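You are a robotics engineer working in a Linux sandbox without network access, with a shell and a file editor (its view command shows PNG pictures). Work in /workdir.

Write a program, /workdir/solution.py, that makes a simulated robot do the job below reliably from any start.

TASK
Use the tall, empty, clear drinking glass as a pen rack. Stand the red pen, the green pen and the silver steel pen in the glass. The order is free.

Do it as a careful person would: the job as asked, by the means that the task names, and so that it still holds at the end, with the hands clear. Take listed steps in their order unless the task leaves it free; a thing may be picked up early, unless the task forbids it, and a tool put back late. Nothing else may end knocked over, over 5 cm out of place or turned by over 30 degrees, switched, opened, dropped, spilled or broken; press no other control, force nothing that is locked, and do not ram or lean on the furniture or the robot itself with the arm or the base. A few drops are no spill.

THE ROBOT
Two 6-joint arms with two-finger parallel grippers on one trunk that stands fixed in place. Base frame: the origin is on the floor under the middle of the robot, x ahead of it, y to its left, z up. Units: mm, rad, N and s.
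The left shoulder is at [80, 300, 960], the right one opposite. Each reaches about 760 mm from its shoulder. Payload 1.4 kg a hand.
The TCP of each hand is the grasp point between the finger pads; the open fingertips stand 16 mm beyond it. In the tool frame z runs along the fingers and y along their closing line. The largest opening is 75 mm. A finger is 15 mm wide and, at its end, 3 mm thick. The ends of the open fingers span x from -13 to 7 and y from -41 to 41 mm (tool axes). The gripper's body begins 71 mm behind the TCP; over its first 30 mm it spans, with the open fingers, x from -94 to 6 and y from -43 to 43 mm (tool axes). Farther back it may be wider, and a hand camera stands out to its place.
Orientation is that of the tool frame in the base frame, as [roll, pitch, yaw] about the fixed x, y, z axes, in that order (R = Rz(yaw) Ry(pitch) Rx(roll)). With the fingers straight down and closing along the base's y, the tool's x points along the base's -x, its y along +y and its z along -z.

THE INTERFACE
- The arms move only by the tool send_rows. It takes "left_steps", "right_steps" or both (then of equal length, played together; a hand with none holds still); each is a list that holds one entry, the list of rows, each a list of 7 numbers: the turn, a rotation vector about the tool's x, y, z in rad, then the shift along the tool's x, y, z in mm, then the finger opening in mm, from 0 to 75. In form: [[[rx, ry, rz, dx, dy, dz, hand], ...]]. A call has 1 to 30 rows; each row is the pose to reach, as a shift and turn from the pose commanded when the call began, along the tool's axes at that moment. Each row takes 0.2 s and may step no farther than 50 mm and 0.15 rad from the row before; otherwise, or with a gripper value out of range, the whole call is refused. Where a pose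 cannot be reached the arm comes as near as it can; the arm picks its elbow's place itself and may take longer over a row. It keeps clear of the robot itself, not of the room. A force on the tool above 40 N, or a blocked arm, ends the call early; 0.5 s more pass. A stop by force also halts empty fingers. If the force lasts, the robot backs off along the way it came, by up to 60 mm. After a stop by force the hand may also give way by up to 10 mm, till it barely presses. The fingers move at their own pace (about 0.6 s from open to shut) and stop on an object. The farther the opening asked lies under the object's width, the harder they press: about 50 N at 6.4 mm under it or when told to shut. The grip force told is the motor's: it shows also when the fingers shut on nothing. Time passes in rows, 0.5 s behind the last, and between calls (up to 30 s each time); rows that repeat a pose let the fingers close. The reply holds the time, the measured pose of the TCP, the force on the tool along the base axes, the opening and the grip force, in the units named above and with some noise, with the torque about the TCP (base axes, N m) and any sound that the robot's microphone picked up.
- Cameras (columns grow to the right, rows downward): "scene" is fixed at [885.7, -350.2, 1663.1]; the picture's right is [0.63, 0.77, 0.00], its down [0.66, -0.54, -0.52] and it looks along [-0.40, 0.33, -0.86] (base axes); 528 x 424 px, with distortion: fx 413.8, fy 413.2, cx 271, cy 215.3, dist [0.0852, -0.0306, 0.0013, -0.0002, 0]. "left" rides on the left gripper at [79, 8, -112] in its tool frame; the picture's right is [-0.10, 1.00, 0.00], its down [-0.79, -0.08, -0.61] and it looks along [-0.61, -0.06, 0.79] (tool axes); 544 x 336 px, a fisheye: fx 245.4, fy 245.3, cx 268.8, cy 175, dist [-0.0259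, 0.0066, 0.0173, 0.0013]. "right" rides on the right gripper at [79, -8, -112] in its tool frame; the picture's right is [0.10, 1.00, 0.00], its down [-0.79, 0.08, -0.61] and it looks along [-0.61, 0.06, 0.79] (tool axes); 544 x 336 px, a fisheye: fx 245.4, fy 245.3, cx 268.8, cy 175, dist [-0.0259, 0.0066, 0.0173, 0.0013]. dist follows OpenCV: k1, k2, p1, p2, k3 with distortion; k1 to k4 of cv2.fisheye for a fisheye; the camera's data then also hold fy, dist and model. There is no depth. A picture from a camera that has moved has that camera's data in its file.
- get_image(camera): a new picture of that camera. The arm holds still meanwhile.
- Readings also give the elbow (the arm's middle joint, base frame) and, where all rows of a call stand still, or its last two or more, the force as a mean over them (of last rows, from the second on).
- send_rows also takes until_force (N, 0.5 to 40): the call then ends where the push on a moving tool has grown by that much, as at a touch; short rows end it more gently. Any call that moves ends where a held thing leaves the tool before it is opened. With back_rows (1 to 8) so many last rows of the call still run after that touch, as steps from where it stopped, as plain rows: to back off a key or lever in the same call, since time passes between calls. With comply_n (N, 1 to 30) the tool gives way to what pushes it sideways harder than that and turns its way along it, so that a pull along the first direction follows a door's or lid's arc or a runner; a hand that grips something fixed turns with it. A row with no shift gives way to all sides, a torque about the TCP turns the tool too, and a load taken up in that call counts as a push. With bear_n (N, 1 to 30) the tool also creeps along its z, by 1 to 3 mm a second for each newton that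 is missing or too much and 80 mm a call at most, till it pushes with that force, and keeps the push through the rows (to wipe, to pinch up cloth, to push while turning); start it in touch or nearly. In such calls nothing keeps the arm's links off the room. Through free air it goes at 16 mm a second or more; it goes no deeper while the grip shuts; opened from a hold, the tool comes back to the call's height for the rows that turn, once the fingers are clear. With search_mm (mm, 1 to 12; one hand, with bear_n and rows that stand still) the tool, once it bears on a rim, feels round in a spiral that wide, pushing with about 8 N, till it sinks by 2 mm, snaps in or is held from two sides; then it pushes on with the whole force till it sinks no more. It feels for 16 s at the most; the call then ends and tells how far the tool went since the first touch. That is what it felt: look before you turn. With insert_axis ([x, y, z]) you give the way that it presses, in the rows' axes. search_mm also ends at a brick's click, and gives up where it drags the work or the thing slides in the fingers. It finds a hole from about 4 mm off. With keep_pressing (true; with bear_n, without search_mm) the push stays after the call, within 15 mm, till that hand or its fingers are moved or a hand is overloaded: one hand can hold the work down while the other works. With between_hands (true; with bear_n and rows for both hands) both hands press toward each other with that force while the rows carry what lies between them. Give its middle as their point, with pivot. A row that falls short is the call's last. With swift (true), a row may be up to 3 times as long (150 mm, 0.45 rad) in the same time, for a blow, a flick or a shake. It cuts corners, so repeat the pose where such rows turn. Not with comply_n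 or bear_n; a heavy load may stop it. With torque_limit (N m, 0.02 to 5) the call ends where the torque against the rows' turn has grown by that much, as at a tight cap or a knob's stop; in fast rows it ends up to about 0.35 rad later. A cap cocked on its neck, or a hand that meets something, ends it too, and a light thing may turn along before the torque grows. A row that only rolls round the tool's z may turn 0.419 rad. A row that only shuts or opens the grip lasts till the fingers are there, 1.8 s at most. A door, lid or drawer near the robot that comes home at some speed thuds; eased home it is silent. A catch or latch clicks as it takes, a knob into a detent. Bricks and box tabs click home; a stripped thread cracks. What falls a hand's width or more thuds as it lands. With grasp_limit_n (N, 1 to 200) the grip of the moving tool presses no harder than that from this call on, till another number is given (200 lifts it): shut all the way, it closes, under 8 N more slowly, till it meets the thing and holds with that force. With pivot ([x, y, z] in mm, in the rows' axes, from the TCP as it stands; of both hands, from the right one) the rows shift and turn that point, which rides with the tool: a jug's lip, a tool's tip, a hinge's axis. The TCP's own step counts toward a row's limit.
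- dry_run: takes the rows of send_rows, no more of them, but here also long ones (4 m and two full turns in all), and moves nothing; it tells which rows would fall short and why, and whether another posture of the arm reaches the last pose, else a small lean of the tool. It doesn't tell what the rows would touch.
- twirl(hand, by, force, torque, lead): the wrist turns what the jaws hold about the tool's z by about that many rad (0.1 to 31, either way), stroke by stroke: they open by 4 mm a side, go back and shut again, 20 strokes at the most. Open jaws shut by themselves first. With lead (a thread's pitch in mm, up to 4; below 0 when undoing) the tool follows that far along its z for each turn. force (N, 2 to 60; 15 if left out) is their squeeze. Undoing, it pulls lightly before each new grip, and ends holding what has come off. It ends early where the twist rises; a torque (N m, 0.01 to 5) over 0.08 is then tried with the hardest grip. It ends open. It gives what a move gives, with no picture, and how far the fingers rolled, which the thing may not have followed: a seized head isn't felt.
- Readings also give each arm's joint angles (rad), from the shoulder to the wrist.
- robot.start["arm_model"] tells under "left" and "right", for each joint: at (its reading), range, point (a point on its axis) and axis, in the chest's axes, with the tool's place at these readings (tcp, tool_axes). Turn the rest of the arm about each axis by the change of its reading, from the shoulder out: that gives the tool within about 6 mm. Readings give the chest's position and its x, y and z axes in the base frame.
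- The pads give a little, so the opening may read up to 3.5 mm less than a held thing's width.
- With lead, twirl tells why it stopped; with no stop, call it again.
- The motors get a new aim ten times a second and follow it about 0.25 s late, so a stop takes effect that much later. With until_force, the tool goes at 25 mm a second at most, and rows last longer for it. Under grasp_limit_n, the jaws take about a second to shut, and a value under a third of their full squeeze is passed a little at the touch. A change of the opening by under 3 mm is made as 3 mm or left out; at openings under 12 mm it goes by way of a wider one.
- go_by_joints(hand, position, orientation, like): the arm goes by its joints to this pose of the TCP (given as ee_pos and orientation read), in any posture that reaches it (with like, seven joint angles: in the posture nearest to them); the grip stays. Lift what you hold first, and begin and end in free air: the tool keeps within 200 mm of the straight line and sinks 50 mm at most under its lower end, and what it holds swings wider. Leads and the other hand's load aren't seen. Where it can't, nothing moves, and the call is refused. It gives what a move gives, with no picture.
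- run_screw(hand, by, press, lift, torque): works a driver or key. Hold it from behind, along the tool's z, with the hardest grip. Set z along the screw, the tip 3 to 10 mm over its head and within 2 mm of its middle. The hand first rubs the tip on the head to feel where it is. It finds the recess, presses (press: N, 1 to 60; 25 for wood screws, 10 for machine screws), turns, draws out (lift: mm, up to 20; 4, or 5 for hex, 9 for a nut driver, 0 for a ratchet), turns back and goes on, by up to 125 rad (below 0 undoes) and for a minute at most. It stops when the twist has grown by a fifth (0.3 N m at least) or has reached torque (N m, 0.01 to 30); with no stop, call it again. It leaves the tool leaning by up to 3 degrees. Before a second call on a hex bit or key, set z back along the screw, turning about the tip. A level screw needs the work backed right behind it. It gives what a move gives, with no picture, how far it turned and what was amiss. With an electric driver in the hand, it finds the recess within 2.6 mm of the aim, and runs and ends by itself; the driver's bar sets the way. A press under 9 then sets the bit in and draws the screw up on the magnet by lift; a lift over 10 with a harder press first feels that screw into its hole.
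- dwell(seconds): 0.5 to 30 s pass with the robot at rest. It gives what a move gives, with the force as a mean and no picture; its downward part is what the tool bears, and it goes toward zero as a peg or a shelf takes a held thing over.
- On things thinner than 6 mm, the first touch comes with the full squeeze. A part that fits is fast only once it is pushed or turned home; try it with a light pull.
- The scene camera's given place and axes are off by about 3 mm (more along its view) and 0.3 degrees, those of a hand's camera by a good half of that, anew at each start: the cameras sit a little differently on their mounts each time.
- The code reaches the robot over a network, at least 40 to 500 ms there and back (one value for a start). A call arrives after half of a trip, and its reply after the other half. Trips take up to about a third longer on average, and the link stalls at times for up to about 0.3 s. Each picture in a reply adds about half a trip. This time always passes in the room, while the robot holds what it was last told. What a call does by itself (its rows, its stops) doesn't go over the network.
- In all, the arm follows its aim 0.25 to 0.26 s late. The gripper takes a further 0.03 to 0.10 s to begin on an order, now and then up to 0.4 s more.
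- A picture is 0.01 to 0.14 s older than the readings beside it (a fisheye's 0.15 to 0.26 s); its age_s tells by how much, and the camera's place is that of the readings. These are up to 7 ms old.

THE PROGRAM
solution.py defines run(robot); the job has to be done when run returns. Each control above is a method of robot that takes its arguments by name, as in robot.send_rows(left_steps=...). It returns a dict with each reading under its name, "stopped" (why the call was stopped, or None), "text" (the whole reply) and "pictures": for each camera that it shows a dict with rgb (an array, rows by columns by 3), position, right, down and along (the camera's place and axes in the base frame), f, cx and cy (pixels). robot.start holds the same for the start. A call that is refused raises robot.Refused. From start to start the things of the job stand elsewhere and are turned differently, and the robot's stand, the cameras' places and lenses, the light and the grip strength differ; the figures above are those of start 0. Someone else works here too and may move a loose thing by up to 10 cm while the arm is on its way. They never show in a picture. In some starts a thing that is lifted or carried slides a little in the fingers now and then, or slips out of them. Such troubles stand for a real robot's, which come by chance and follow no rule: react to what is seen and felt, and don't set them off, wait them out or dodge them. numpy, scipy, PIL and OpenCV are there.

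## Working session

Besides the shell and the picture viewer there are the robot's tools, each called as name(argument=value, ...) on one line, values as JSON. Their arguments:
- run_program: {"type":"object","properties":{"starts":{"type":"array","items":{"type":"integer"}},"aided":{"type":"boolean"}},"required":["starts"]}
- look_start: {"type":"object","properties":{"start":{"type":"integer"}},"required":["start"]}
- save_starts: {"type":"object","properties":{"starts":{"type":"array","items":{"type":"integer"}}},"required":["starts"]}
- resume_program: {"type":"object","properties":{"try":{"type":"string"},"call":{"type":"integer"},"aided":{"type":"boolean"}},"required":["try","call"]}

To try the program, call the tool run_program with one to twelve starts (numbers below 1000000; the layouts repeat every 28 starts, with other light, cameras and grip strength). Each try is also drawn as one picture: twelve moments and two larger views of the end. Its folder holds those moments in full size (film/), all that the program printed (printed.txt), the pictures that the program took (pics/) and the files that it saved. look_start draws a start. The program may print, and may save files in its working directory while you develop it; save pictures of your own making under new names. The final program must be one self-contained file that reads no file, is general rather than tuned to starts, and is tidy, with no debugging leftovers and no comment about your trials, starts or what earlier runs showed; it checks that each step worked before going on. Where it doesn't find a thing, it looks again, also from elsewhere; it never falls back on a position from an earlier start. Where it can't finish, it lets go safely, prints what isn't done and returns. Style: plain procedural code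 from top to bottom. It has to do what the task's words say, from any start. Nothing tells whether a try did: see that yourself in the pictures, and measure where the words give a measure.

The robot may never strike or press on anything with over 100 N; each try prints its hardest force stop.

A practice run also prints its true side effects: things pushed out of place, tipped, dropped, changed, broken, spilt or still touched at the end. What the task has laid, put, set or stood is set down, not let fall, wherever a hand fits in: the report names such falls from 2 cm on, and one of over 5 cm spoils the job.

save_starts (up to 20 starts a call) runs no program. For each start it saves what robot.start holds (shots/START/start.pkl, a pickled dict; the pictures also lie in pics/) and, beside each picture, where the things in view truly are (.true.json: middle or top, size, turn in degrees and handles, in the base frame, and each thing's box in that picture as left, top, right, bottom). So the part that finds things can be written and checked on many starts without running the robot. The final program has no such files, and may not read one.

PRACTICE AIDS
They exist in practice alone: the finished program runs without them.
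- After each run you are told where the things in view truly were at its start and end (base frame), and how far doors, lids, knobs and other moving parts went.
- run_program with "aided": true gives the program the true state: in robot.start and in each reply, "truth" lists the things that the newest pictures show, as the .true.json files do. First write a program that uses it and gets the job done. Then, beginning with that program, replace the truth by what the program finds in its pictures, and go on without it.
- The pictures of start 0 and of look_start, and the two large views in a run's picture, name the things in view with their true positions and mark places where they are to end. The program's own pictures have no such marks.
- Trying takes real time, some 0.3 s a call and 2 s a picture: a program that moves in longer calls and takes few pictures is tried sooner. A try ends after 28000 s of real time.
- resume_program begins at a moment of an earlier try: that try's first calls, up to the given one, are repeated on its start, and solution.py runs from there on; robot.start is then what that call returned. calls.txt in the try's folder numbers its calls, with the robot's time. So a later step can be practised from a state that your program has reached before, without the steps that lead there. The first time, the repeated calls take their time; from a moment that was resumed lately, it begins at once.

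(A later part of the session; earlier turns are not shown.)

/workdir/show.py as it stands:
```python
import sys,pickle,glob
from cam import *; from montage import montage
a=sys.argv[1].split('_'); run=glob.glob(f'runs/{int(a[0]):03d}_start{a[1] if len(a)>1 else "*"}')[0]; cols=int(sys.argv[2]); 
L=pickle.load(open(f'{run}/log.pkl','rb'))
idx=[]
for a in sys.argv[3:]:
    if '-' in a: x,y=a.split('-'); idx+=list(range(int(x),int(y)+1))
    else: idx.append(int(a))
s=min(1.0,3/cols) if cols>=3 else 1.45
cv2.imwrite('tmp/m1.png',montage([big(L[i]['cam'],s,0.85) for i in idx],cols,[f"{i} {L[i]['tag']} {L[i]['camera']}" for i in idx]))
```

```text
truly, parts that move: sealer arm turns from 0 (shut) to 24 (open) degrees: -0 at the start, -0 to -0 on the way, -0 at the end
en 11.3 50.2  
       r t 336.0 2 [ -1.4  -0.1 -20. ] [-0.5 -0.6  1. ] at [687.8, -74.3, 938.8] F [-4.7, -2.1, 2.0] open 11.3 50.0  
       r t 336.9 1 [-0. -0. -6.] [-0.4 -0.6 -0.4] at [687.4, -74.9, 932.4] F [-0.1, 0.5, 2.7] open 11.3 50.0  
       r t 337.8 1 [ 0. -0. -6.] [-0.6  0.5  0.2] at [686.8, -74.4, 926.6] F [-0.3, 0.8, 2.3] open 11.3 50.0  
       r t 338.7 1 [ 0.  0. -6.] [-0.1 -1.1 -0.1] at [686.7, -75.5, 920.5] F [-4.9, 0.0, 2.3] open 11.3 50.0  
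       r t 339.6 1 [ 0.7  1.4 -6. ] [-0.3 -0.5 -3.4] at [687.1, -74.6, 911.1] F [-2.1, -0.6, 1.5] open 11.3 49.6  
       r t 340.5 1 [ 1.  1. -6.] [-1.6  0.7 -1. ] at [686.5, -72.9, 904.1] F [-6.3, -2.9, 2.3] open 11.3 50.0  
       r t 341.4 1 [ 1.7 -0.1 -6. ] [0.3 0.  4. ] at [688.5, -73.0, 902.1] F [-9.1, -3.4, 2.7] open 11.3 50.1  
       r t 342.2 1 [ 0.  0. -6.] [1.2 0.1 5.9] at [689.7, -72.9, 902.0] F [-2.0, -1.7, 1.9] open 11.3 49.8  
       r t 343.3 2 [ 0. -0. 12.] [  0.5   0.  -11.3] at [690.2, -72.9, 902.7] F [-1.4, -0.6, -0.7] open 11.3 49.7  
   height -0.71 0.78
   pic 43 scene ('pen', [679, -41, 858], 177, 103) ('drink', [699, -49, 838], 155, 0) ('pen', [700, -64, 860], 59, 94) ('steel', [708, -48, 851], -49, 90)
   glass [0. 0.] 0.54 [0. 0.] 0.54
-- release green
       r t 345.1 2 [0. 0. 0.] [-0.2 -0.4 -1.6] at [690.0, -73.3, 901.1] F [-3.4, -1.0, -0.2] open 21.4 0.0  
       r t 346.1 2 [ 0.  0. 20.] [ -2.4  -0.1 -16.2] at [687.6, -73.4, 904.9] F [-1.4, 0.3, -2.3] open 21.4 0.0  
       r t 348.0 6 [ 2.4  0.1 61.2] [2.  0.9 1.6] at [692.0, -72.4, 967.7] F [-0.9, 0.3, -2.7] open 21.4 0.0  
       r t 353.2 22 [-382.  -327.6   -7.7] [ 2.6 -0.5  2.8] at [312.6, -400.5, 962.8] F [3.3, 0.3, 1.2] open 21.4 0.0  
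-- confirm green
   pic 44 left ('pen', [679, -41, 858], 177, 103) ('drink', [699, -49, 838], 155, 0) ('pen', [688, -66, 857], 33, 106) ('steel', [708, -48, 851], -150, 90)
   pic 45 scene ('pen', [679, -41, 858], 177, 103) ('drink', [699, -49, 838], 155, 0) ('pen', [688, -66, 857], 33, 106) ('steel', [708, -48, 851], -150, 90)
       l t 359.6 17 [-252.9  295.4  -98.8] [ 1.5 -2.5 -3. ] at [311.5, 397.5, 957.0] F [4.2, -0.1, 2.1] open 75.0 0.0  
-- survey
   pic 46 scene ('pen', [679, -41, 858], 177, 103) ('drink', [699, -49, 838], 155, 0) ('pen', [688, -66, 857], 33, 106) ('steel', [708, -48, 851], -150, 90)
   bottle [716. 198.] 0.8 [ 408. -246.]
   glass [698.  -49.5] 0.67
The steel pen stands in the glass.
The red pen stands in the glass.
The green pen stands in the glass.

start 63: the program ran to its end; ended at 320 s after 208 calls; force stops 0; side effects: none; picture: runs/012_start63/film.png
truly, at the start (base frame, mm): pen middle [535.0, 284.0, 785.0], turned -63.0 degrees; drinking glass middle [691.0, -23.0, 838.0], turned 116.0 degrees; pen middle [627.0, -160.0, 785.0], turned -81.0 degrees; steel pen middle [448.0, 138.0, 785.0], turned 37.0 degrees; water bottle middle [720.0, 200.0, 886.0], turned -90.0 degrees; foil pouch middle [730.0, 330.0, 782.0], turned -95.0 degrees; lid middle [720.0, 200.0, 990.0], turned -90.0 degrees; foil pouch middle [730.0, 440.0, 782.0], turned -86.0 degrees; sponge middle [725.0, 565.0, 796.0]
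truly, at the end (base frame, mm): pen middle [671.0, -26.0, 853.0], turned -64.0 degrees; drinking glass middle [687.0, -25.0, 838.0], turned 108.0 degrees; pen middle [680.0, -21.0, 858.0], turned -136.0 degrees; steel pen middle [692.0, -13.0, 846.0], turned 122.0 degrees
truly, parts that move: sealer arm turns from 0 (shut) to 24 (open) degrees: -0 at the start, -0 to -0 on the way, -0 at the end; top bench pedestal drawer slides from 0 (shut) to 455 (open) mm: 0 at the start, 0 to 0 on the way, 0 at the end
7, 1.9] open 8.1 52.8  
       r t 293.6 2 [  0.   0. -20.] [ 0.7  0.5 -0.4] at [677.6, -26.6, 951.9] F [-2.7, -1.9, 2.6] open 8.1 52.6  
       r t 294.9 2 [  0.  -0. -20.] [ 1.4 -0.1  0.1] at [679.0, -26.7, 932.0] F [4.8, 2.5, 0.4] open 8.1 53.0  
       r t 296.1 2 [ -1.8   0.  -19. ] [ 0.1 -0.2  0.6] at [677.3, -26.9, 913.6] F [0.7, 0.3, 2.3] open 8.1 53.1  
       r t 297.1 1 [ 0. -0. -6.] [ 0.2  0.5 -0.5] at [677.5, -26.4, 907.1] F [-1.8, 0.3, 2.7] open 8.1 52.6  
       r t 298.1 1 [ 0.  0. -6.] [0.2 0.6 1.8] at [677.7, -25.8, 902.9] F [1.0, 0.3, 3.0] open 8.1 53.2  
       r t 299.1 1 [ 0. -0. -6.] [1.1 0.2 3.9] at [678.8, -25.6, 900.8] F [0.2, -0.3, 1.8] open 8.1 52.9  
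       r t 300.0 1 [-2.4 -1.1 -6. ] [1.5 1.5 4.5] at [677.9, -25.2, 899.3] F [-5.1, -2.8, 3.5] open 8.1 52.7  
       r t 301.0 1 [-2.6 -1.7 -6. ] [ 1.1 -0.2  3.9] at [676.4, -27.1, 897.2] F [3.5, 1.7, 1.0] open 8.1 53.6  
       r t 302.2 2 [ 0.  0. 12.] [ -1.8  -0.6 -17.3] at [674.6, -27.7, 891.9] F [1.8, 0.6, 0.0] open 8.1 53.2  
   height 9.36 1.19
   pic 37 scene ('pen', [673, -26, 854], -48, 93) ('drink', [688, -25, 838], 110, 0) ('pen', [678, -19, 870], -162, 81) ('steel', [704, -12, 850], 65, 89)
   glass [-3.  -1.5] 0.41 [-3.  -1.5] 0.41
-- release green
       r t 304.2 2 [0. 0. 0.] [ 0.1 -0.3  0. ] at [674.7, -28.0, 891.9] F [2.1, 0.6, -0.3] open 21.2 0.1  
       r t 305.4 2 [ 0. -0. 20.] [ -2.6  -2.1 -13.6] at [672.1, -30.1, 898.3] F [3.4, 1.6, -3.1] open 21.2 0.0  
       r t 307.1 5 [ 2.6  2.1 58.6] [-0.2 -0.8 -3.1] at [674.5, -28.8, 953.8] F [-1.3, -1.0, -2.9] open 21.2 0.0  
       r t 312.9 24 [-364.5 -371.2    6.2] [ 4.4 -0.3  3.6] at [314.4, -400.3, 963.6] F [2.4, 0.6, 0.4] open 21.2 0.1  
-- confirm green
   pic 38 left ('pen', [671, -26, 853], -64, 92) ('drink', [687, -25, 838], 108, 0) ('pen', [680, -21, 858], -136, 78) ('steel', [692, -13, 846], 122, 105)
   pic 39 scene ('pen', [671, -26, 853], -64, 92) ('drink', [687, -25, 838], 108, 0) ('pen', [680, -21, 858], -136, 78) ('steel', [692, -13, 846], 122, 105)
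       l t 319.6 16 [-242.   277.4  -99.4] [ 4.9 -3.8 -4.6] at [314.9, 396.2, 955.4] F [3.8, -0.3, 0.8] open 75.0 0.1  
-- survey
   pic 40 scene ('pen', [671, -26, 853], -64, 92) ('drink', [687, -25, 838], 108, 0) ('pen', [680, -21, 858], -136, 78) ('steel', [692, -13, 846], 122, 105)
   bottle [724. 196.] 0.84 [ 412. -258.]
   glass [692. -30.] 0.69
The steel pen stands in the glass.
The red pen stands in the glass.
The green pen stands in the glass.

start 64: the program ran to its end; ended at 475 s after 329 calls; force stops 0; side effects: none; picture: runs/012_start64/film.png
truly, at the start (base frame, mm): pen middle [602.0, 234.0, 785.0], turned 167.0 degrees; drinking glass middle [754.0, -45.0, 838.0], turned -111.0 degrees; pen middle [701.0, -202.0, 785.0], turned 137.0 degrees; steel pen middle [548.0, -119.0, 785.0], turned 62.0 degrees; water bottle middle [770.0, 200.0, 886.0], turned -90.0 degrees; foil pouch middle [780.0, 330.0, 782.0], turned -95.0 degrees; lid middle [770.0, 200.0, 990.0], turned -90.0 degrees; foil pouch middle [780.0, 440.0, 782.0], turned -86.0 degrees
truly, at the end (base frame, mm): pen middle [757.0, -64.0, 854.0], turned 30.0 degrees; drinking glass middle [753.0, -45.0, 838.0], turned -111.0 degrees; pen middle [752.0, -34.0, 854.0], turned -49.0 degrees; steel pen middle [742.0, -37.0, 845.0], turned 38.0 degrees
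truly, parts that move: sealer arm turns from 0 (shut) to 24 (open) degrees: -0 at the start, -0 to -0 on the way, -0 at the end
0.0 57.2  
       l t 450.5 2 [  4.3  -4.9 -14.3] [-0.4  2.6 -0.4] at [726.0, -11.2, 930.4] F [-8.6, 3.8, 3.2] open 10.0 56.7  
       l t 451.3 1 [ 2.2 -4.2 -6. ] [ 0.5 -0.2  0.3] at [728.7, -15.6, 924.7] F [-12.5, 5.6, 1.3] open 10.0 56.8  
       l t 452.2 1 [ 0.5 -1.8 -6. ] [ 0.2 -1.  -0.2] at [729.4, -18.4, 918.5] F [-9.3, 4.9, 1.8] open 8.5 57.0  
       l t 453.0 1 [-0.  0. -6.] [-0.2 -0.2  2.8] at [729.2, -18.6, 915.3] F [-6.0, 3.0, 2.3] open 8.5 57.4  
       l t 453.9 1 [ 0.  0. -6.] [ 0.4 -0.2  0. ] at [729.6, -18.8, 909.3] F [-7.2, 4.1, 1.3] open 8.5 56.8  
       l t 454.7 1 [ 1.2 -1.3 -6. ] [ 0.9 -0.3  0.5] at [731.7, -20.4, 903.8] F [-0.8, 1.0, 1.2] open 8.5 56.8  
       l t 455.6 1 [ 0.  0. -6.] [ 0.4 -0.3  4.9] at [732.1, -20.7, 902.7] F [-8.6, 3.8, 2.9] open 8.5 57.1  
       l t 456.4 1 [ 0. -0. -6.] [ 1.3 -0.7  6. ] at [733.4, -21.4, 902.7] F [-3.6, 1.4, 3.1] open 8.5 56.5  
       l t 457.4 2 [ 0. -0. 12.] [  0.4   0.1 -11.4] at [733.8, -21.3, 903.3] F [-8.4, 3.4, 0.6] open 8.5 56.9  
   height 8.71 6.01
   pic 51 scene ('pen', [762, -65, 855], 39, 68) ('drink', [753, -45, 838], -110, 0) ('pen', [755, -37, 864], -54, 102) ('steel', [744, -37, 845], 35, 101)
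   glass [ 0.  -1.5] 0.53 [ 0.  -1.5] 0.53
-- release green
       l t 459.1 2 [ 0.  0. -0.] [-1.1 -2.1  1. ] at [732.7, -23.4, 904.3] F [-2.9, 1.8, -0.9] open 21.5 0.0  
       l t 460.1 2 [ 0.  0. 20.] [ -1.1   1.2 -18.4] at [731.6, -22.2, 905.9] F [0.1, 0.9, -3.1] open 21.5 0.1  
       l t 462.0 6 [ 1.1 -1.2 63.4] [-1.1  0.8 -3.1] at [731.6, -22.6, 966.2] F [-0.7, 0.0, -3.5] open 21.5 0.1  
       l t 468.2 27 [-421.6  422.6   -6.2] [ 3.9 -3.3  3.8] at [313.9, 396.7, 963.8] F [5.5, 0.2, 1.8] open 21.5 0.1  
-- confirm green
   pic 52 right ('pen', [757, -64, 854], 30, 66) ('drink', [753, -45, 838], -111, 0) ('pen', [752, -34, 854], -49, 99) ('steel', [742, -37, 845], 38, 104)
   pic 53 scene ('pen', [757, -64, 854], 30, 66) ('drink', [753, -45, 838], -111, 0) ('pen', [752, -34, 854], -49, 99) ('steel', [742, -37, 845], 38, 104)
       r t 474.4 17 [-282.2 -261.5  -84.2] [ 4.9  2.  -2. ] at [314.9, -398.0, 958.0] F [6.6, -0.6, 2.6] open 75.0 0.0  
-- survey
   pic 54 scene ('pen', [757, -64, 854], 30, 66) ('drink', [753, -45, 838], -111, 0) ('pen', [752, -34, 854], -49, 99) ('steel', [742, -37, 845], 38, 104)
   bottle [766. 202.] 0.81 [ 456. -246.]
   glass [750.5 -45. ] 0.58
The steel pen stands in the glass.
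The red pen stands in the glass.
The green pen stands in the glass.

start 66: the program ran to its end; ended at 357 s after 222 calls; force stops 0; side effects: none; picture: runs/012_start66/film.png
truly, at the start (base frame, mm): pen middle [582.0, 175.0, 785.0], turned 75.0 degrees; drinking glass middle [667.0, 16.0, 838.0], turned 95.0 degrees; pen middle [529.0, -82.0, 785.0], turned 172.0 degrees; steel pen middle [449.0, 53.0, 785.0], turned -69.0 degrees; water bottle middle [720.0, 200.0, 886.0], turned -90.0 degrees; foil pouch middle [730.0, 330.0, 782.0], turned -95.0 degrees; lid middle [720.0, 200.0, 990.0], turned -90.0 degrees; foil pouch middle [730.0, 440.0, 782.0], turned -86.0 degrees; sponge middle [725.0, 565.0, 796.0]
truly, at the end (base frame, mm): pen middle [660.0, -3.0, 858.0], turned 49.0 degrees; drinking glass middle [667.0, 16.0, 838.0], turned 94.0 degrees; pen middle [651.0, 22.0, 857.0], turned 156.0 degrees; steel pen middle [667.0, 26.0, 845.0], turned 131.0 degrees
truly, parts that move: sealer arm turns from 0 (shut) to 24 (open) degrees: -0 at the start, -0 to -0 on the way, -0 at the end
0.] [-0.2  0.2 -0.9] at [632.2, 28.5, 942.5] F [3.4, 1.7, 1.3] open 7.7 51.8  
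       r t 330.0 1 [ 0.   0.  -8.5] [0.1 0.4 1.1] at [632.3, 28.9, 935.1] F [3.7, 2.0, 1.7] open 7.7 52.1  
       r t 331.1 1 [-0. -0. -6.] [ 0.2  0.1 -0.4] at [632.5, 29.0, 928.7] F [0.7, -0.8, 1.1] open 7.7 51.9  
       r t 332.1 1 [ 0.  0. -6.] [ 0.3 -0.  -0.9] at [632.8, 29.0, 921.8] F [0.6, 0.2, 1.2] open 7.7 51.9  
       r t 333.1 1 [-0.2 -1.4 -6. ] [-0.9  1.1  0.7] at [631.7, 28.7, 916.5] F [-3.0, -1.7, 3.0] open 7.7 51.1  
       r t 334.1 1 [ 0. -0. -6.] [0.5 0.  0.2] at [632.2, 28.7, 910.7] F [0.9, 0.7, 2.2] open 7.7 52.0  
       r t 335.1 1 [ 0.2 -1.4 -6. ] [-0.1  0.1  0.1] at [632.3, 27.4, 904.8] F [0.7, -0.4, 2.0] open 7.7 52.4  
       r t 336.1 1 [ 0.  0. -6.] [0.9 0.3 5.4] at [633.2, 27.7, 904.2] F [0.7, -0.3, 2.6] open 7.7 52.1  
       r t 337.2 1 [-1.3 -1.1 -6. ] [1.6 1.3 5.1] at [633.5, 27.9, 903.3] F [0.2, 0.4, 4.1] open 7.7 51.6  
       r t 338.4 2 [ 0.  0. 12.] [ -0.2   0.2 -11.1] at [633.3, 28.1, 904.2] F [2.7, 2.2, -1.1] open 7.7 52.1  
   height -0.44 0.0
   pic 41 scene ('pen', [670, -6, 859], 87, 83) ('drink', [667, 16, 838], 94, 0) ('pen', [657, 24, 858], 141, 83) ('steel', [668, 26, 845], 130, 95)
   glass [1.5 1.5] 0.53 [1.5 1.5] 0.53
-- release green
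       r t 340.4 2 [ 0. -0.  0.] [ 0.3 -0.3  0.4] at [633.6, 27.8, 904.6] F [1.6, 1.1, 0.5] open 20.7 0.1  
       r t 341.6 2 [ 0.  0. 20.] [ -3.3  -2.6 -17.2] at [630.3, 25.2, 907.4] F [0.9, 0.4, -1.4] open 20.9 0.1  
       r t 343.7 6 [ 3.3  2.6 62.2] [-0.4 -0.6 -4.5] at [633.2, 27.2, 965.1] F [-0.3, -0.3, -2.8] open 20.9 0.0  
       r t 349.4 24 [-323.2 -427.2   -5.1] [2.4 2.3 3.9] at [312.4, -397.7, 963.9] F [3.1, -0.5, -0.5] open 20.9 0.0  
-- confirm green
   pic 42 left ('pen', [660, -3, 858], 49, 92) ('drink', [667, 16, 838], 94, 0) ('pen', [651, 22, 857], 156, 90) ('steel', [667, 26, 845], 131, 95)
   pic 43 scene ('pen', [660, -3, 858], 49, 92) ('drink', [667, 16, 838], 94, 0) ('pen', [651, 22, 857], 156, 90) ('steel', [667, 26, 845], 131, 95)
       l t 356.4 16 [-248.5  244.8  -86.8] [ 1.8 -1.5 -3.1] at [311.8, 398.5, 956.9] F [4.3, 1.7, 1.5] open 75.1 0.0  
-- survey
   pic 44 scene ('pen', [660, -3, 858], 49, 92) ('drink', [667, 16, 838], 94, 0) ('pen', [651, 22, 857], 156, 90) ('steel', [667, 26, 845], 131, 95)
   bottle [714. 192.] 0.85 [ 400. -256.]
   glass [662.   9.] 0.44
The steel pen stands in the glass.
The red pen stands in the glass.
The green pen stands in the glass.

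start 68: the program ran to its end; ended at 260 s after 182 calls; force stops 0; side effects: none; picture: runs/012_start68/film.png
truly, at the start (base frame, mm): pen middle [537.0, 325.0, 785.0], turned 43.0 degrees; drinking glass middle [628.0, 88.0, 838.0], turned -144.0 degrees; pen middle [654.0, -93.0, 785.0], turned -88.0 degrees; steel pen middle [470.0, -51.0, 785.0], turned -120.0 degrees; sponge middle [725.0, 615.0, 796.0]; foil pouch middle [730.0, 490.0, 782.0], turned -86.0 degrees
truly, at the end (base frame, mm): pen middle [609.0, 86.0, 857.0], turned -143.0 degrees; drinking glass middle [628.0, 88.0, 838.0], turned -144.0 degrees; pen middle [654.0, -93.0, 785.0], turned -88.0 degrees; steel pen middle [647.0, 76.0, 850.0], turned 123.0 degrees; water bottle middle [720.0, 250.0, 886.0], turned -90.0 degrees; lid middle [720.0, 250.0, 990.0], turned -90.0 degrees; wash bowl middle [990.0, 180.0, 810.0], turned -90.0 degrees
truly, parts that move: sealer arm turns from 0 (shut) to 24 (open) degrees: -0 at the start, -0 to -0 on the way, -0 at the end
     r t 238.7 21 [-339.1 -308.4  121. ] [ 5.3 -0.1 -4. ] at [315.3, -400.1, 956.0] F [3.2, -0.6, 1.1] open 39.8 0.0  
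-- survey
   pic 33 scene ('pen', [609, 86, 857], -143, 107) ('drink', [628, 88, 838], -144, 0) ('pen', [654, -93, 785], -88, 0) ('steel', [647, 76, 850], 123, 80)
   bottle [722. 256.] 0.86 [ 412. -192.]
   glass [630.5  93. ] 0.69
   green {'xy': array([656.5, -46.5]), 'yaw': 1.59, 'score': 0.69}
   {'name': 'green', 'hand': 'right', 'flip': 3.14, 'lean': -0.7, 'roll': 0.35, 'ahead': 28.0, 'fetch': True, 'cost': 126.98}
-- hover green
       r t 245.1 20 [ 334.2  290.5 -116.7] [-2.1 -8.4  1.3] at [647.4, -118.0, 840.6] F [-6.5, -1.8, -0.6] open 39.8 0.0  
       r t 245.9 1 [ 2.1  8.4 -1.3] [2.1 1.1 1.4] at [651.6, -108.5, 840.7] F [1.0, -0.1, 0.2] open 39.8 0.1  
   pic 34 right ('pen', [609, 86, 857], -143, 107) ('drink', [628, 88, 838], -144, 0) ('pen', [654, -93, 785], -88, 0) ('steel', [647, 76, 850], 123, 80)
   hover {'xy': array([658., -43.]), 'yaw': 1.66, 'score': 0.59} [1.5 3.5] 4.0
   close {'xy': array([658., -43.]), 'yaw': 1.69, 'score': 0.66} [0. 0.] 2.0 -38.0
Starting afresh: the green pen lies too far from where it was seen
       r t 252.6 20 [-341.6 -291.6  119.5] [ 5.5 -2.3 -6.2] at [315.5, -402.3, 953.8] F [-0.1, -0.8, 0.4] open 39.8 0.0  
-- survey
   pic 35 scene ('pen', [609, 86, 857], -143, 107) ('drink', [628, 88, 838], -144, 0) ('pen', [654, -93, 785], -88, 0) ('steel', [647, 76, 850], 123, 80)
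   bottle [722. 256.] 0.86 [ 412. -192.]
   glass [630.5  93. ] 0.69
   green {'xy': array([656.5, -46.5]), 'yaw': 1.59, 'score': 0.69}
   {'name': 'green', 'hand': 'right', 'flip': 3.14, 'lean': -0.79, 'roll': 0.35, 'ahead': 49.5, 'fetch': True, 'cost': 131.51}
-- hover green
       r t 259.1 20 [ 334.   311.6 -115.6] [-2.8 -6.1  2.2] at [646.7, -96.8, 840.4] F [-15.2, -2.7, -0.2] open 39.8 0.0  
       r t 259.9 1 [ 2.8  6.1 -2.2] [ 1.4  0.4 -0.2] at [650.9, -90.3, 838.0] F [-14.4, -2.6, -0.7] open 39.8 0.0  
   pic 36 right ('pen', [609, 86, 857], -143, 107) ('drink', [628, 88, 838], -144, 0) ('pen', [654, -93, 785], -88, 0) ('steel', [647, 76, 850], 123, 80)
   hover {'xy': array([660., -43.]), 'yaw': 1.62, 'score': 0.59} [3.5 3.5] 2.0
   close {'xy': array([659.2 , -43.08]), 'yaw': 1.68, 'score': 0.67} [-0.8  -0.08] 3.0 -41.2
Starting afresh: the green pen lies too far from where it was seen
The steel pen stands in the glass.
The red pen stands in the glass.
Not done: the green pen is not seen standing in the glass.

start 69: the program ran to its end; ended at 462 s after 314 calls; force stops 0; side effects: none; picture: runs/012_start69/film.png
truly, at the start (base frame, mm): pen middle [514.0, 93.0, 785.0], turned 85.0 degrees; drinking glass middle [592.0, 106.0, 838.0], turned -91.0 degrees; pen middle [608.0, -134.0, 785.0], turned 16.0 degrees; steel pen middle [425.0, 107.0, 785.0], turned 102.0 degrees; water bottle middle [720.0, 200.0, 886.0], turned -90.0 degrees; foil pouch middle [730.0, 330.0, 782.0], turned -95.0 degrees; lid middle [720.0, 200.0, 990.0], turned -90.0 degrees; foil pouch middle [730.0, 440.0, 782.0], turned -86.0 degrees; sponge middle [725.0, 565.0, 796.0]
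truly, at the end (base frame, mm): pen middle [600.0, 126.0, 859.0], turned 77.0 degrees; drinking glass middle [592.0, 107.0, 838.0], turned -90.0 degrees; pen middle [577.0, 90.0, 858.0], turned -155.0 degrees; steel pen middle [582.0, 113.0, 845.0], turned -113.0 degrees
truly, parts that move: sealer arm turns from 0 (shut) to 24 (open) degrees: -0 at the start, -0 to -0 on the way, -0 at the end
-1.6, 2.3] open 8.0 55.7  
       l t 437.3 1 [-0.8  1.5 -6.8] [ 0.1 -0.1  0.1] at [570.9, 106.1, 931.6] F [-1.5, 0.3, 4.0] open 8.0 55.6  
       l t 438.3 1 [ 0.  0. -6.] [ 0.5  0.  -0.2] at [571.4, 106.1, 925.4] F [0.8, -1.0, 2.2] open 8.0 55.9  
       l t 439.2 1 [ 0. -0. -6.] [-0.8  0.5  0.1] at [570.6, 106.6, 919.5] F [-0.5, 0.0, 2.2] open 8.0 56.0  
       l t 440.2 1 [-0.  0. -6.] [ 0.3 -0.1 -0.7] at [570.9, 106.5, 912.8] F [0.1, -0.5, 2.9] open 8.0 55.4  
       l t 441.2 1 [ 0. -0. -6.] [ 0.1 -0.4  0.7] at [571.0, 106.1, 907.5] F [-1.2, -0.4, 3.4] open 8.0 55.8  
       l t 442.2 1 [ 0. -0. -6.] [ 0.  0. -0.] at [571.0, 106.1, 901.5] F [-0.8, -1.0, 3.4] open 8.0 56.1  
       l t 443.1 1 [ 0. -0. -6.] [ 1.8 -0.4  5.3] at [572.8, 105.7, 900.8] F [-0.4, -0.8, 4.2] open 8.0 55.5  
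       l t 444.1 1 [-2.8  1.6 -6. ] [ 1.4 -0.7  5.3] at [571.4, 106.6, 900.1] F [0.1, -0.5, 4.3] open 8.0 55.8  
       l t 445.3 2 [ 0.  0. 12.] [ -0.9   0.2 -11.3] at [570.5, 106.8, 900.8] F [2.1, 0.1, -2.4] open 8.0 55.7  
   height -1.21 0.04
   pic 49 scene ('pen', [598, 126, 858], 83, 91) ('drink', [592, 107, 838], -90, 0) ('pen', [583, 100, 860], 174, 98) ('steel', [581, 113, 846], -109, 91)
   glass [1.5 0. ] 0.34 [1.5 0. ] 0.34
-- release green
       l t 447.2 2 [0. 0. 0.] [-0.7  0.8 -2.8] at [569.8, 107.6, 898.0] F [1.7, -1.0, -1.9] open 20.8 0.0  
       l t 448.4 2 [ 0.  0. 20.] [-3.5  1.8 -9.5] at [566.3, 109.4, 908.5] F [2.2, -0.6, -4.6] open 20.8 0.0  
       l t 450.2 5 [ 3.5 -1.8 54.5] [-0.1 -0.6 -0.3] at [569.7, 107.0, 962.7] F [0.2, -0.1, -3.1] open 20.8 0.0  
       l t 454.9 19 [-259.7  293.    -2.7] [-0.  -0.7 -0. ] at [310.0, 399.3, 960.0] F [0.8, -1.6, -2.6] open 20.8 0.0  
-- confirm green
   pic 50 right ('pen', [600, 126, 859], 77, 89) ('drink', [592, 107, 838], -90, 0) ('pen', [577, 90, 858], -155, 105) ('steel', [582, 113, 845], -113, 89)
   pic 51 scene ('pen', [600, 126, 859], 77, 89) ('drink', [592, 107, 838], -90, 0) ('pen', [577, 90, 858], -155, 105) ('steel', [582, 113, 845], -113, 89)
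       r t 461.7 17 [-170.1 -329.6  -96. ] [ 3.4  3.1 -2.5] at [313.4, -396.9, 957.5] F [5.9, -0.6, 2.4] open 74.9 0.1  
-- survey
   pic 52 scene ('pen', [600, 126, 859], 77, 89) ('drink', [592, 107, 838], -90, 0) ('pen', [577, 90, 858], -155, 105) ('steel', [582, 113, 845], -113, 89)
   bottle [720. 190.] 0.72 [ 408. -246.]
   glass [590.  106.5] 0.51
The steel pen stands in the glass.
The red pen stands in the glass.
The green pen stands in the glass.

start 75: the program ran to its end; ended at 325 s after 211 calls; force stops 0; side effects: none; picture: runs/012_start75/film.png
truly, at the start (base frame, mm): pen middle [577.0, 246.0, 785.0], turned 109.0 degrees; drinking glass middle [728.0, 104.0, 838.0], turned -161.0 degrees; pen middle [659.0, -161.0, 785.0], turned 177.0 degrees; steel pen middle [575.0, 10.0, 785.0], turned -152.0 degrees; water bottle middle [770.0, 250.0, 886.0], turned -90.0 degrees; lid middle [770.0, 250.0, 990.0], turned -90.0 degrees; foil pouch middle [780.0, 380.0, 782.0], turned -95.0 degrees; foil pouch middle [780.0, 490.0, 782.0], turned -86.0 degrees
truly, at the end (base frame, mm): pen middle [748.0, 93.0, 859.0], turned -32.0 degrees; drinking glass middle [728.0, 104.0, 838.0], turned -161.0 degrees; pen middle [740.0, 120.0, 858.0], turned -134.0 degrees; steel pen middle [708.0, 108.0, 851.0], turned 175.0 degrees
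truly, parts that move: sealer arm turns from 0 (shut) to 24 (open) degrees: -0 at the start, -0 to -0 on the way, -0 at the end; top bench pedestal drawer slides from 0 (shut) to 455 (open) mm: 0 at the start, 0 to 0 on the way, 0 at the end
 open 10.8 56.4  
       l t 298.8 2 [  0.   0. -20.] [ 0.  -0.2 -0.8] at [725.4, 121.2, 976.9] F [0.6, -0.8, 2.3] open 10.8 55.9  
       l t 300.0 2 [  0.  -0. -20.] [-0.6  0.   0.2] at [724.8, 121.2, 957.1] F [1.1, -1.5, 1.4] open 10.8 56.0  
       l t 301.2 2 [  0.   -0.  -18.4] [0.4 0.  0.8] at [725.2, 121.2, 939.5] F [1.6, -1.4, 3.1] open 10.8 55.3  
       l t 302.2 1 [ 0.  0. -6.] [ 0.3 -0.1 -0.8] at [725.5, 121.1, 932.7] F [0.0, 0.0, 1.8] open 10.8 56.3  
       l t 303.2 1 [ 0.  0. -6.] [0.5 0.  0.6] at [726.0, 121.1, 927.3] F [0.5, 0.0, 2.0] open 10.8 56.1  
       l t 304.1 1 [ 0.  0. -6.] [-0.4  0.1 -0.5] at [725.6, 121.2, 920.8] F [2.2, -1.1, 1.4] open 10.8 56.1  
       l t 305.1 1 [ 0.  0. -6.] [ 0.4  0.1 -0.4] at [726.0, 121.3, 914.4] F [-1.6, 0.5, 2.6] open 10.8 56.5  
       l t 306.1 1 [ 0.  0. -6.] [-0.  -0.2 -0.1] at [726.0, 121.1, 908.3] F [-0.5, 0.1, 1.3] open 10.8 56.3  
       l t 307.1 1 [-0.  0. -6.] [0.3 0.1 3.7] at [726.3, 121.2, 906.0] F [-3.5, 0.9, 2.7] open 10.8 56.2  
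   height -0.76 2.87
   pic 37 scene ('pen', [748, 93, 859], -32, 78) ('drink', [728, 104, 838], -161, 0) ('pen', [733, 116, 859], -119, 92) ('steel', [707, 108, 851], 175, 103)
   glass [ 1.5 -1.5] 0.53 [ 1.5 -1.5] 0.53
-- release green
       l t 309.1 2 [-0.  0. -0.] [-0.2 -0.2 -1.1] at [726.1, 121.0, 904.9] F [-3.8, 1.0, 3.4] open 20.8 0.0  
       l t 310.3 2 [ 0. -0. 20.] [ -0.8   0.5 -19.7] at [725.3, 121.5, 905.2] F [4.9, -2.2, -4.2] open 20.8 0.1  
       l t 312.3 6 [ 0.8 -0.5 64.7] [-0.5  0.7 -6.5] at [725.6, 121.7, 963.4] F [2.2, -2.0, -2.8] open 20.8 0.1  
       l t 318.0 24 [-415.6  278.3   -3.4] [3.6 0.7 5.6] at [313.6, 400.7, 965.6] F [5.3, 1.2, 1.7] open 20.8 0.1  
-- confirm green
   pic 38 right ('pen', [748, 93, 859], -32, 78) ('drink', [728, 104, 838], -161, 0) ('pen', [740, 120, 858], -134, 86) ('steel', [708, 108, 851], 175, 103)
   pic 39 scene ('pen', [748, 93, 859], -32, 78) ('drink', [728, 104, 838], -161, 0) ('pen', [740, 120, 858], -134, 86) ('steel', [708, 108, 851], 175, 103)
       r t 325.0 17 [-199.6 -310.4 -136.5] [ 3.6  3.  -2.4] at [313.6, -397.0, 957.6] F [3.1, 0.0, 1.8] open 75.0 0.0  
-- survey
   pic 40 scene ('pen', [748, 93, 859], -32, 78) ('drink', [728, 104, 838], -161, 0) ('pen', [740, 120, 858], -134, 86) ('steel', [708, 108, 851], 175, 103)
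   bottle [768. 252.] 0.79 [ 456. -196.]
   glass [726.5 105. ] 0.71
The steel pen stands in the glass.
The red pen stands in the glass.
The green pen stands in the glass.

start 76: the program ran to its end; ended at 408 s after 290 calls; force stops 0; side effects: none; picture: runs/012_start76/film.png
truly, at the start (base frame, mm): pen middle [566.0, 14.0, 785.0], turned 15.0 degrees; drinking glass middle [710.0, 32.0, 838.0], turned -61.0 degrees; pen middle [695.0, -224.0, 785.0], turned -145.0 degrees; steel pen middle [589.0, -80.0, 785.0], turned 177.0 degrees; foil pouch middle [780.0, 280.0, 782.0], turned -95.0 degrees; water bottle middle [770.0, 150.0, 886.0], turned -90.0 degrees; foil pouch middle [780.0, 390.0, 782.0], turned -86.0 degrees; lid middle [770.0, 150.0, 990.0], turned -90.0 degrees; sponge middle [775.0, 515.0, 796.0]
truly, at the end (base frame, mm): pen middle [699.0, 51.0, 859.0], turned -62.0 degrees; drinking glass middle [709.0, 32.0, 838.0], turned -62.0 degrees; pen middle [689.0, 36.0, 858.0], turned -29.0 degrees; steel pen middle [730.0, 23.0, 851.0], turned -18.0 degrees
truly, parts that move: sealer arm turns from 0 (shut) to 24 (open) degrees: -0 at the start, -0 to -0 on the way, -0 at the end; top bench pedestal drawer slides from 0 (shut) to 455 (open) mm: 0 at the start, 0 to 0 on the way, 0 at the end
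6, 955.9] F [-0.8, 1.1, 1.3] open 11.3 58.0  
       l t 384.3 1 [ 0.  0. -6.] [0.4 1.  1.6] at [683.3, 21.6, 951.5] F [1.0, -0.2, 2.7] open 11.3 58.0  
       l t 385.1 1 [-0. -0. -6.] [ 0.3  0.1 -1.3] at [683.6, 21.7, 944.2] F [6.0, -3.0, 0.4] open 11.3 57.8  
       l t 386.0 1 [-1.4 -0.5 -6. ] [-0.1 -0.1  1.3] at [682.1, 21.1, 939.5] F [1.2, -0.3, 1.1] open 11.3 57.9  
       l t 386.9 1 [-0.  0. -6.] [-0.1 -0.6 -0.2] at [682.0, 20.5, 933.3] F [0.6, 0.7, 0.5] open 11.3 58.0  
       l t 387.9 1 [ 0. -0. -6.] [ 0.6  0.1 -0.7] at [682.6, 20.6, 926.6] F [-3.0, 2.7, 2.9] open 11.3 58.1  
       l t 388.8 1 [-0.  0. -6.] [ 0.1 -0.5  1.3] at [682.7, 20.1, 921.9] F [0.7, 0.3, 2.1] open 11.3 57.9  
       l t 389.6 1 [-0.  0. -6.] [ 0.7 -0.6  5.4] at [683.4, 19.5, 921.3] F [-1.3, 0.7, 4.4] open 11.3 58.0  
       l t 390.5 1 [-2.5  1.7 -6. ] [ 2.3 -0.9  6.1] at [683.2, 20.3, 921.4] F [2.2, -0.2, 2.1] open 11.3 58.1  
       l t 391.6 2 [ 0. -0. 12.] [ -0.1  -0.1 -11.2] at [683.1, 20.2, 922.2] F [0.3, 0.5, -0.1] open 11.3 58.0  
   height -0.01 0.0
   pic 44 scene ('pen', [699, 51, 859], -61, 85) ('drink', [710, 32, 838], -61, 0) ('pen', [702, 21, 860], 64, 89) ('steel', [730, 24, 851], -18, 80)
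   glass [ 0.  -1.5] 0.45 [ 0.  -1.5] 0.45
-- release green
       l t 393.4 2 [ 0. -0. -0.] [-1.1  0.5 -3. ] at [682.0, 20.7, 919.2] F [0.8, 0.0, 0.1] open 21.2 0.0  
       l t 394.4 2 [ 0.  0. 20.] [ -2.9   1.7 -18.3] at [679.1, 22.4, 920.9] F [-0.8, 0.4, -3.7] open 21.2 0.0  
       l t 396.3 6 [ 2.9 -1.7 63.3] [-0.4  0.1 -3.5] at [681.6, 20.8, 980.7] F [-1.4, 0.4, -3.2] open 21.2 0.0  
       l t 401.9 24 [-371.6  379.2  -20.7] [ 1.7 -1.8  7.4] at [311.7, 398.2, 967.4] F [1.5, -1.1, -0.8] open 21.2 0.0  
-- confirm green
   pic 45 right ('pen', [699, 51, 859], -62, 85) ('drink', [709, 32, 838], -62, 0) ('pen', [689, 36, 858], -29, 105) ('steel', [730, 23, 851], -18, 80)
   pic 46 scene ('pen', [699, 51, 859], -62, 85) ('drink', [709, 32, 838], -62, 0) ('pen', [689, 36, 858], -29, 105) ('steel', [730, 23, 851], -18, 80)
       r t 408.1 16 [-163.2 -317.3 -121.5] [ 3.1  1.2 -1.7] at [313.1, -398.8, 958.3] F [5.7, 0.2, 2.1] open 75.0 0.0  
-- survey
   pic 47 scene ('pen', [699, 51, 859], -62, 85) ('drink', [709, 32, 838], -62, 0) ('pen', [689, 36, 858], -29, 105) ('steel', [730, 23, 851], -18, 80)
   bottle [764. 158.] 0.84 [ 452. -292.]
   glass [705.5  42. ] 0.53
The steel pen stands in the glass.
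The red pen stands in the glass.
The green pen stands in the glass.

start 81: the program ran to its end; ended at 372 s after 271 calls; force stops 0; side effects: none; picture: runs/012_start81/film.png
truly, at the start (base frame, mm): pen middle [579.0, 195.0, 785.0], turned -65.0 degrees; drinking glass middle [624.0, 63.0, 838.0], turned -99.0 degrees; pen middle [651.0, -118.0, 785.0], turned 148.0 degrees; steel pen middle [454.0, 91.0, 785.0], turned 116.0 degrees; water bottle middle [720.0, 200.0, 886.0], turned -90.0 degrees; foil pouch middle [730.0, 330.0, 782.0], turned -95.0 degrees; lid middle [720.0, 200.0, 990.0], turned -90.0 degrees; foil pouch middle [730.0, 440.0, 782.0], turned -86.0 degrees; sponge middle [725.0, 565.0, 796.0]
truly, at the end (base frame, mm): pen middle [614.0, 49.0, 857.0], turned 24.0 degrees; drinking glass middle [624.0, 63.0, 838.0], turned -99.0 degrees; pen middle [604.0, 67.0, 859.0], turned 166.0 degrees; steel pen middle [639.0, 74.0, 849.0], turned -144.0 degrees
truly, parts that move: sealer arm turns from 0 (shut) to 24 (open) degrees: -0 at the start, -0 to -0 on the way, -0 at the end; top bench pedestal drawer slides from 0 (shut) to 455 (open) mm: 0 at the start, 0 to 0 on the way, 0 at the end
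 -0.2] at [583.9, 70.8, 1020.4] F [1.3, 0.1, 2.8] open 8.3 53.5  
       r t 349.1 2 [  0.  -0. -20.] [0.6 0.3 0.1] at [584.5, 71.1, 1000.5] F [4.1, 2.7, 2.4] open 8.3 52.7  
       r t 350.1 2 [  0.   0. -20.] [-0.2  0.6  0.7] at [584.3, 71.7, 981.2] F [1.0, 0.2, 0.9] open 8.3 53.3  
       r t 351.1 2 [  0.  -0. -20.] [ 0.   0.8 -0.7] at [584.3, 72.5, 960.5] F [0.9, 0.1, 3.4] open 8.3 52.9  
       r t 352.0 1 [-0.7 -1.4 -6. ] [-0.1  0.4 -0.3] at [583.5, 71.5, 954.2] F [1.1, -0.3, 1.9] open 8.3 53.4  
       r t 352.8 1 [ 0.  0. -6.] [-0.5 -0.3  0.4] at [583.0, 71.2, 948.6] F [0.8, -0.8, 2.2] open 8.3 53.4  
       r t 353.6 1 [ 0.  0. -6.] [0.8 0.5 0.7] at [583.8, 71.7, 943.3] F [-0.1, -0.2, 1.9] open 8.3 53.0  
       r t 354.5 1 [ 0. -0. -6.] [-0.2  0.1  0.7] at [583.6, 71.8, 938.0] F [2.7, 1.7, 1.0] open 8.3 52.9  
       r t 355.4 1 [ 0.  0. -6.] [ 0.4 -0.5 -1.2] at [584.0, 71.3, 930.8] F [0.0, 0.1, 1.7] open 8.3 53.1  
       r t 356.2 1 [ 0. -0. -6.] [0.  0.1 1.1] at [584.0, 71.4, 925.9] F [1.3, 1.5, 1.9] open 8.3 52.9  
   height -0.56 2.61
   pic 44 scene ('pen', [612, 51, 857], 16, 96) ('drink', [624, 63, 838], -99, 0) ('pen', [612, 69, 860], 143, 86) ('steel', [640, 74, 849], -144, 76)
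   glass [1.5 0. ] 0.53 [1.5 0. ] 0.53
-- release green
       r t 357.8 2 [ 0. -0.  0.] [ 0.1 -0.2 -0.2] at [584.1, 71.2, 925.7] F [-0.5, -0.4, 2.3] open 21.3 0.1  
       r t 358.8 2 [ 0. -0. 20.] [ -1.3  -1.3 -18.5] at [582.8, 69.9, 927.2] F [1.7, 0.5, -2.7] open 21.3 0.0  
       r t 360.6 6 [ 1.3  1.3 63.5] [ 0.2 -1.  -5.1] at [584.3, 70.2, 985.6] F [-0.6, -0.1, -3.8] open 21.3 0.0  
       r t 366.4 25 [-274.3 -470.2  -25.6] [0.7 4.  3.6] at [310.7, -396.0, 963.6] F [5.5, -1.1, 0.1] open 21.3 0.0  
-- confirm green
   pic 45 left ('pen', [614, 49, 857], 24, 94) ('drink', [624, 63, 838], -99, 0) ('pen', [604, 67, 859], 166, 89) ('steel', [639, 74, 849], -144, 76)
   pic 46 scene ('pen', [614, 49, 857], 24, 94) ('drink', [624, 63, 838], -99, 0) ('pen', [604, 67, 859], 166, 89) ('steel', [639, 74, 849], -144, 76)
       l t 371.7 13 [-222.1  177.   -83.6] [ 3.3 -0.5 -0.4] at [313.3, 399.5, 959.6] F [-1.0, -0.4, 0.2] open 74.6 0.2  
-- survey
   pic 47 scene ('pen', [614, 49, 857], 24, 94) ('drink', [624, 63, 838], -99, 0) ('pen', [604, 67, 859], 166, 89) ('steel', [639, 74, 849], -144, 76)
   bottle [710. 196.] 0.84 [ 398. -248.]
   glass [614.   61.5] 0.53
The steel pen stands in the glass.
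The red pen stands in the glass.
The green pen stands in the glass.
```

```bash
cd /workdir && export OMP_NUM_THREADS=1 && grep -E 'afresh|Once more|Traceback' runs/012_*/printed.txt | cut -c1-150; grep -E 'green \{|hover \{|close \{' runs/012_start68/printed.txt | cut -c1-150 | head -20; grep -h miss runs/012_*/printed.txt | awk '{printf "%s %s %s %s %s| ", $2,$3,$4,substr($5,1,1),$6} NR%6==0{print ""}'; python show.py 12_68 2 0 33 34 36
```

```text
runs/012_start56/printed.txt:Starting afresh: the pen has slipped out of the left hand
runs/012_start57/printed.txt:Once more: the steel pen is held up in the glass
runs/012_start57/printed.txt:Once more: the steel pen is held up in the glass
runs/012_start57/printed.txt:Once more: the steel pen is held up in the glass
runs/012_start57/printed.txt:Starting afresh: the steel pen does not go into the glass
runs/012_start60/printed.txt:Starting afresh: the steel pen is not under the hand
runs/012_start61/printed.txt:Starting afresh: the red pen lies too far from where it was seen
runs/012_start64/printed.txt:Starting afresh: the red pen is not under the hand
runs/012_start64/printed.txt:Once more: the pen has slipped out of the right hand
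runs/012_start64/printed.txt:Starting afresh: the pen has slipped out of the right hand
runs/012_start66/printed.txt:Starting afresh: the steel pen lies too far from where it was seen
runs/012_start68/printed.txt:Starting afresh: no pen lies within reach
runs/012_start68/printed.txt:Starting afresh: the green pen lies too far from where it was seen
runs/012_start68/printed.txt:Starting afresh: the green pen lies too far from where it was seen
runs/012_start68/printed.txt:Starting afresh: the green pen lies too far from where it was seen
runs/012_start68/printed.txt:Starting afresh: the green pen lies too far from where it was seen
runs/012_start69/printed.txt:Starting afresh: the fingers do not get astride the steel pen
runs/012_start69/printed.txt:Starting afresh: the steel pen lies too far from where it was seen
runs/012_start81/printed.txt:Starting afresh: the red pen is not under the hand
runs/012_start81/printed.txt:Starting afresh: the right hand was stopped: stopped in row 8 (right hand): the arm was blocked; the commanded pose is no
   green {'xy': array([658.5, -88.5]), 'yaw': 4.76, 'score': 0.82}
   hover {'xy': array([474.5, -47. ]), 'yaw': 4.19, 'score': 0.62} [-3.5  0.5] -2.0
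   close {'xy': array([473.11, -46.2 ]), 'yaw': 4.19, 'score': 0.98} [-1.39  0.8 ] 0.0 6.0
   close {'xy': array([470.11, -51.4 ]), 'yaw': 4.17, 'score': 0.99} [-0.  0.] -1.0 1.2
   green {'xy': array([658.5, -88.5]), 'yaw': 4.76, 'score': 0.82}
   hover {'xy': array([537.5, 325. ]), 'yaw': 0.73, 'score': 0.72} [ 0.  -7.5] 1.0
   close {'xy': array([536.96, 325.59]), 'yaw': 0.73, 'score': 0.95} [-0.54  0.59] 0.0 6.0
   close {'xy': array([532.51, 321.58]), 'yaw': 0.73, 'score': 0.98} [0. 0.] 0.0 10.0
   green {'xy': array([658.5, -88.5]), 'yaw': 4.76, 'score': 0.82}
   hover {'xy': array([465.5,  40.5]), 'yaw': 5.08, 'score': 0.68} [-11.  -2.] 5.0
   close {'xy': array([465.5,  40.5]), 'yaw': 5.08, 'score': 0.95} [0. 0.] 0.0 2.8
   close {'xy': array([463.  ,  42.54]), 'yaw': 5.08, 'score': 0.96} [-1.49 -0.57] 0.0 3.6
   green {'xy': array([658.5, -88.5]), 'yaw': 4.76, 'score': 0.82}
   green {'xy': array([656.5, -46.5]), 'yaw': 1.59, 'score': 0.69}
   hover {'xy': array([658., -43.]), 'yaw': 1.64, 'score': 0.59} [1.5 3.5] 3.0
   close {'xy': array([657.2 , -43.07]), 'yaw': 1.66, 'score': 0.66} [-0.8  -0.07] 1.0 -38.0
   green {'xy': array([656.5, -46.5]), 'yaw': 1.59, 'score': 0.69}
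   hover {'xy': array([660. , -41.5]), 'yaw': 1.64, 'score': 0.59} [3.5 5. ] 3.0
   close {'xy': array([659.2 , -41.57]), 'yaw': 1.66, 'score': 0.67} [-0.8  -0.07] 1.0 -38.0
   green {'xy': array([656.5, -46.5]), 'yaw': 1.59, 'score': 0.69}
7.13 -5.82 0.0 T -5.2| -1.07 3.51 1.0 T 3.66| -3.26 2.76 0.0 T 1.81| -1.78 -1.11 1.0 T 1.06| 1.0 -20.24 13.0 T -3.64| 4.48 8.32 -9.0 T -2.44| 
2.53 -5.48 -3.0 T -2.94| -1.67 -1.91 0.0 T -0.48| -0.46 -1.61 1.0 T 0.16| -11.45 4.02 -4.0 T -0.23| -3.26 -0.6 1.0 T -1.33| 0.2 -2.59 0.0 T -2.68| 
2.11 -1.48 0.0 T 0.48| 17.51 6.22 -1.0 T -6.33| -4.93 0.82 1.0 T -5.63| 2.17 2.91 0.0 T -3.32| -11.87 -2.11 0.0 T 8.34| -2.56 0.82 0.0 T 8.04| 
1.98 2.22 0.0 T 4.2| -3.19 -1.03 1.0 T 4.51| -1.26 2.81 0.0 T 4.1| 4.79 5.59 1.0 T -2.16| 1.24 0.16 1.0 T 3.7| -0.22 0.66 0.0 T -1.48| 
-27.15 7.26 -2.0 T 3.78| -6.47 -0.09 0.0 T -0.15| 3.03 0.48 -1.0 T -1.15| -11.24 3.28 -1.0 T 4.84| -1.91 -0.69 0.0 T 4.94| -0.82 1.41 -1.0 T -0.92| 
3.94 -0.84 2.0 T -0.08| -1.28 1.27 0.0 T 2.82| -9.48 3.87 0.0 T 7.26| -1.23 4.33 -1.0 T 0.08| 3.3 0.92 -1.0 T 2.31| 3.04 -0.86 -1.0 T 3.2| 
-2.1 -0.38 0.0 T 3.46| 0.84 -1.05 1.0 T 1.55| -0.76 -3.37 0.0 T 1.6| -8.87 -1.9 -1.0 T 5.52| 0.42 -0.62 0.0 T 3.91| 2.56 0.91 2.0 T -1.82| 
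3.74 2.47 0.0 T -1.01| -0.7 1.98 -1.0 T 0.38| -7.2 -0.21 1.0 T 0.08| 1.83 -0.88 -1.0 T -0.02| 0.6 1.52 -1.0 T -0.62| 9.67 -1.92 0.0 T 1.72| 
2.79 2.46 0.0 T 1.78| -17.27 -0.0 1.0 T 0.42| -13.05 -0.87 0.0 T 0.72| -16.87 -0.08 0.0 T 0.12| -24.39 -10.24 -12.0 T 2.86| -27.37 -3.35 -1.0 T 2.56| 
0.78 -0.23 0.0 T -1.18| -4.13 1.05 0.0 T 1.56| 3.15 -0.32 0.0 T 2.16| 0.73 4.25 0.0 T 3.8| -0.08 -0.34 0.0 T 1.48| 3.97 3.15 -1.0 T 4.77| 
-1.27 0.69 0.0 T -0.58| -8.68 2.82 -2.0 T 11.67| -3.52 -1.57 0.0 T -0.58| -8.84 3.76 -2.0 T 2.17| 1.55 3.88 0.0 T -0.68| 10.31 -5.42 0.0 T -4.23| 
-4.53 0.56 1.0 T -3.53| -0.29 -3.43 0.0 T -4.82| -7.49 0.1 -1.0 T 2.24| 0.09 -2.45 0.0 T -4.52| 0.55 4.38 0.0 T -5.92| 1.06 -3.26 -1.0 T 3.88| 
2.85 -0.37 2.0 T 1.22| 6.21 2.91 0.0 T -4.46| 4.62 -3.36 -1.0 T 1.48| -2.67 -0.98 0.0 T 1.78| 
```

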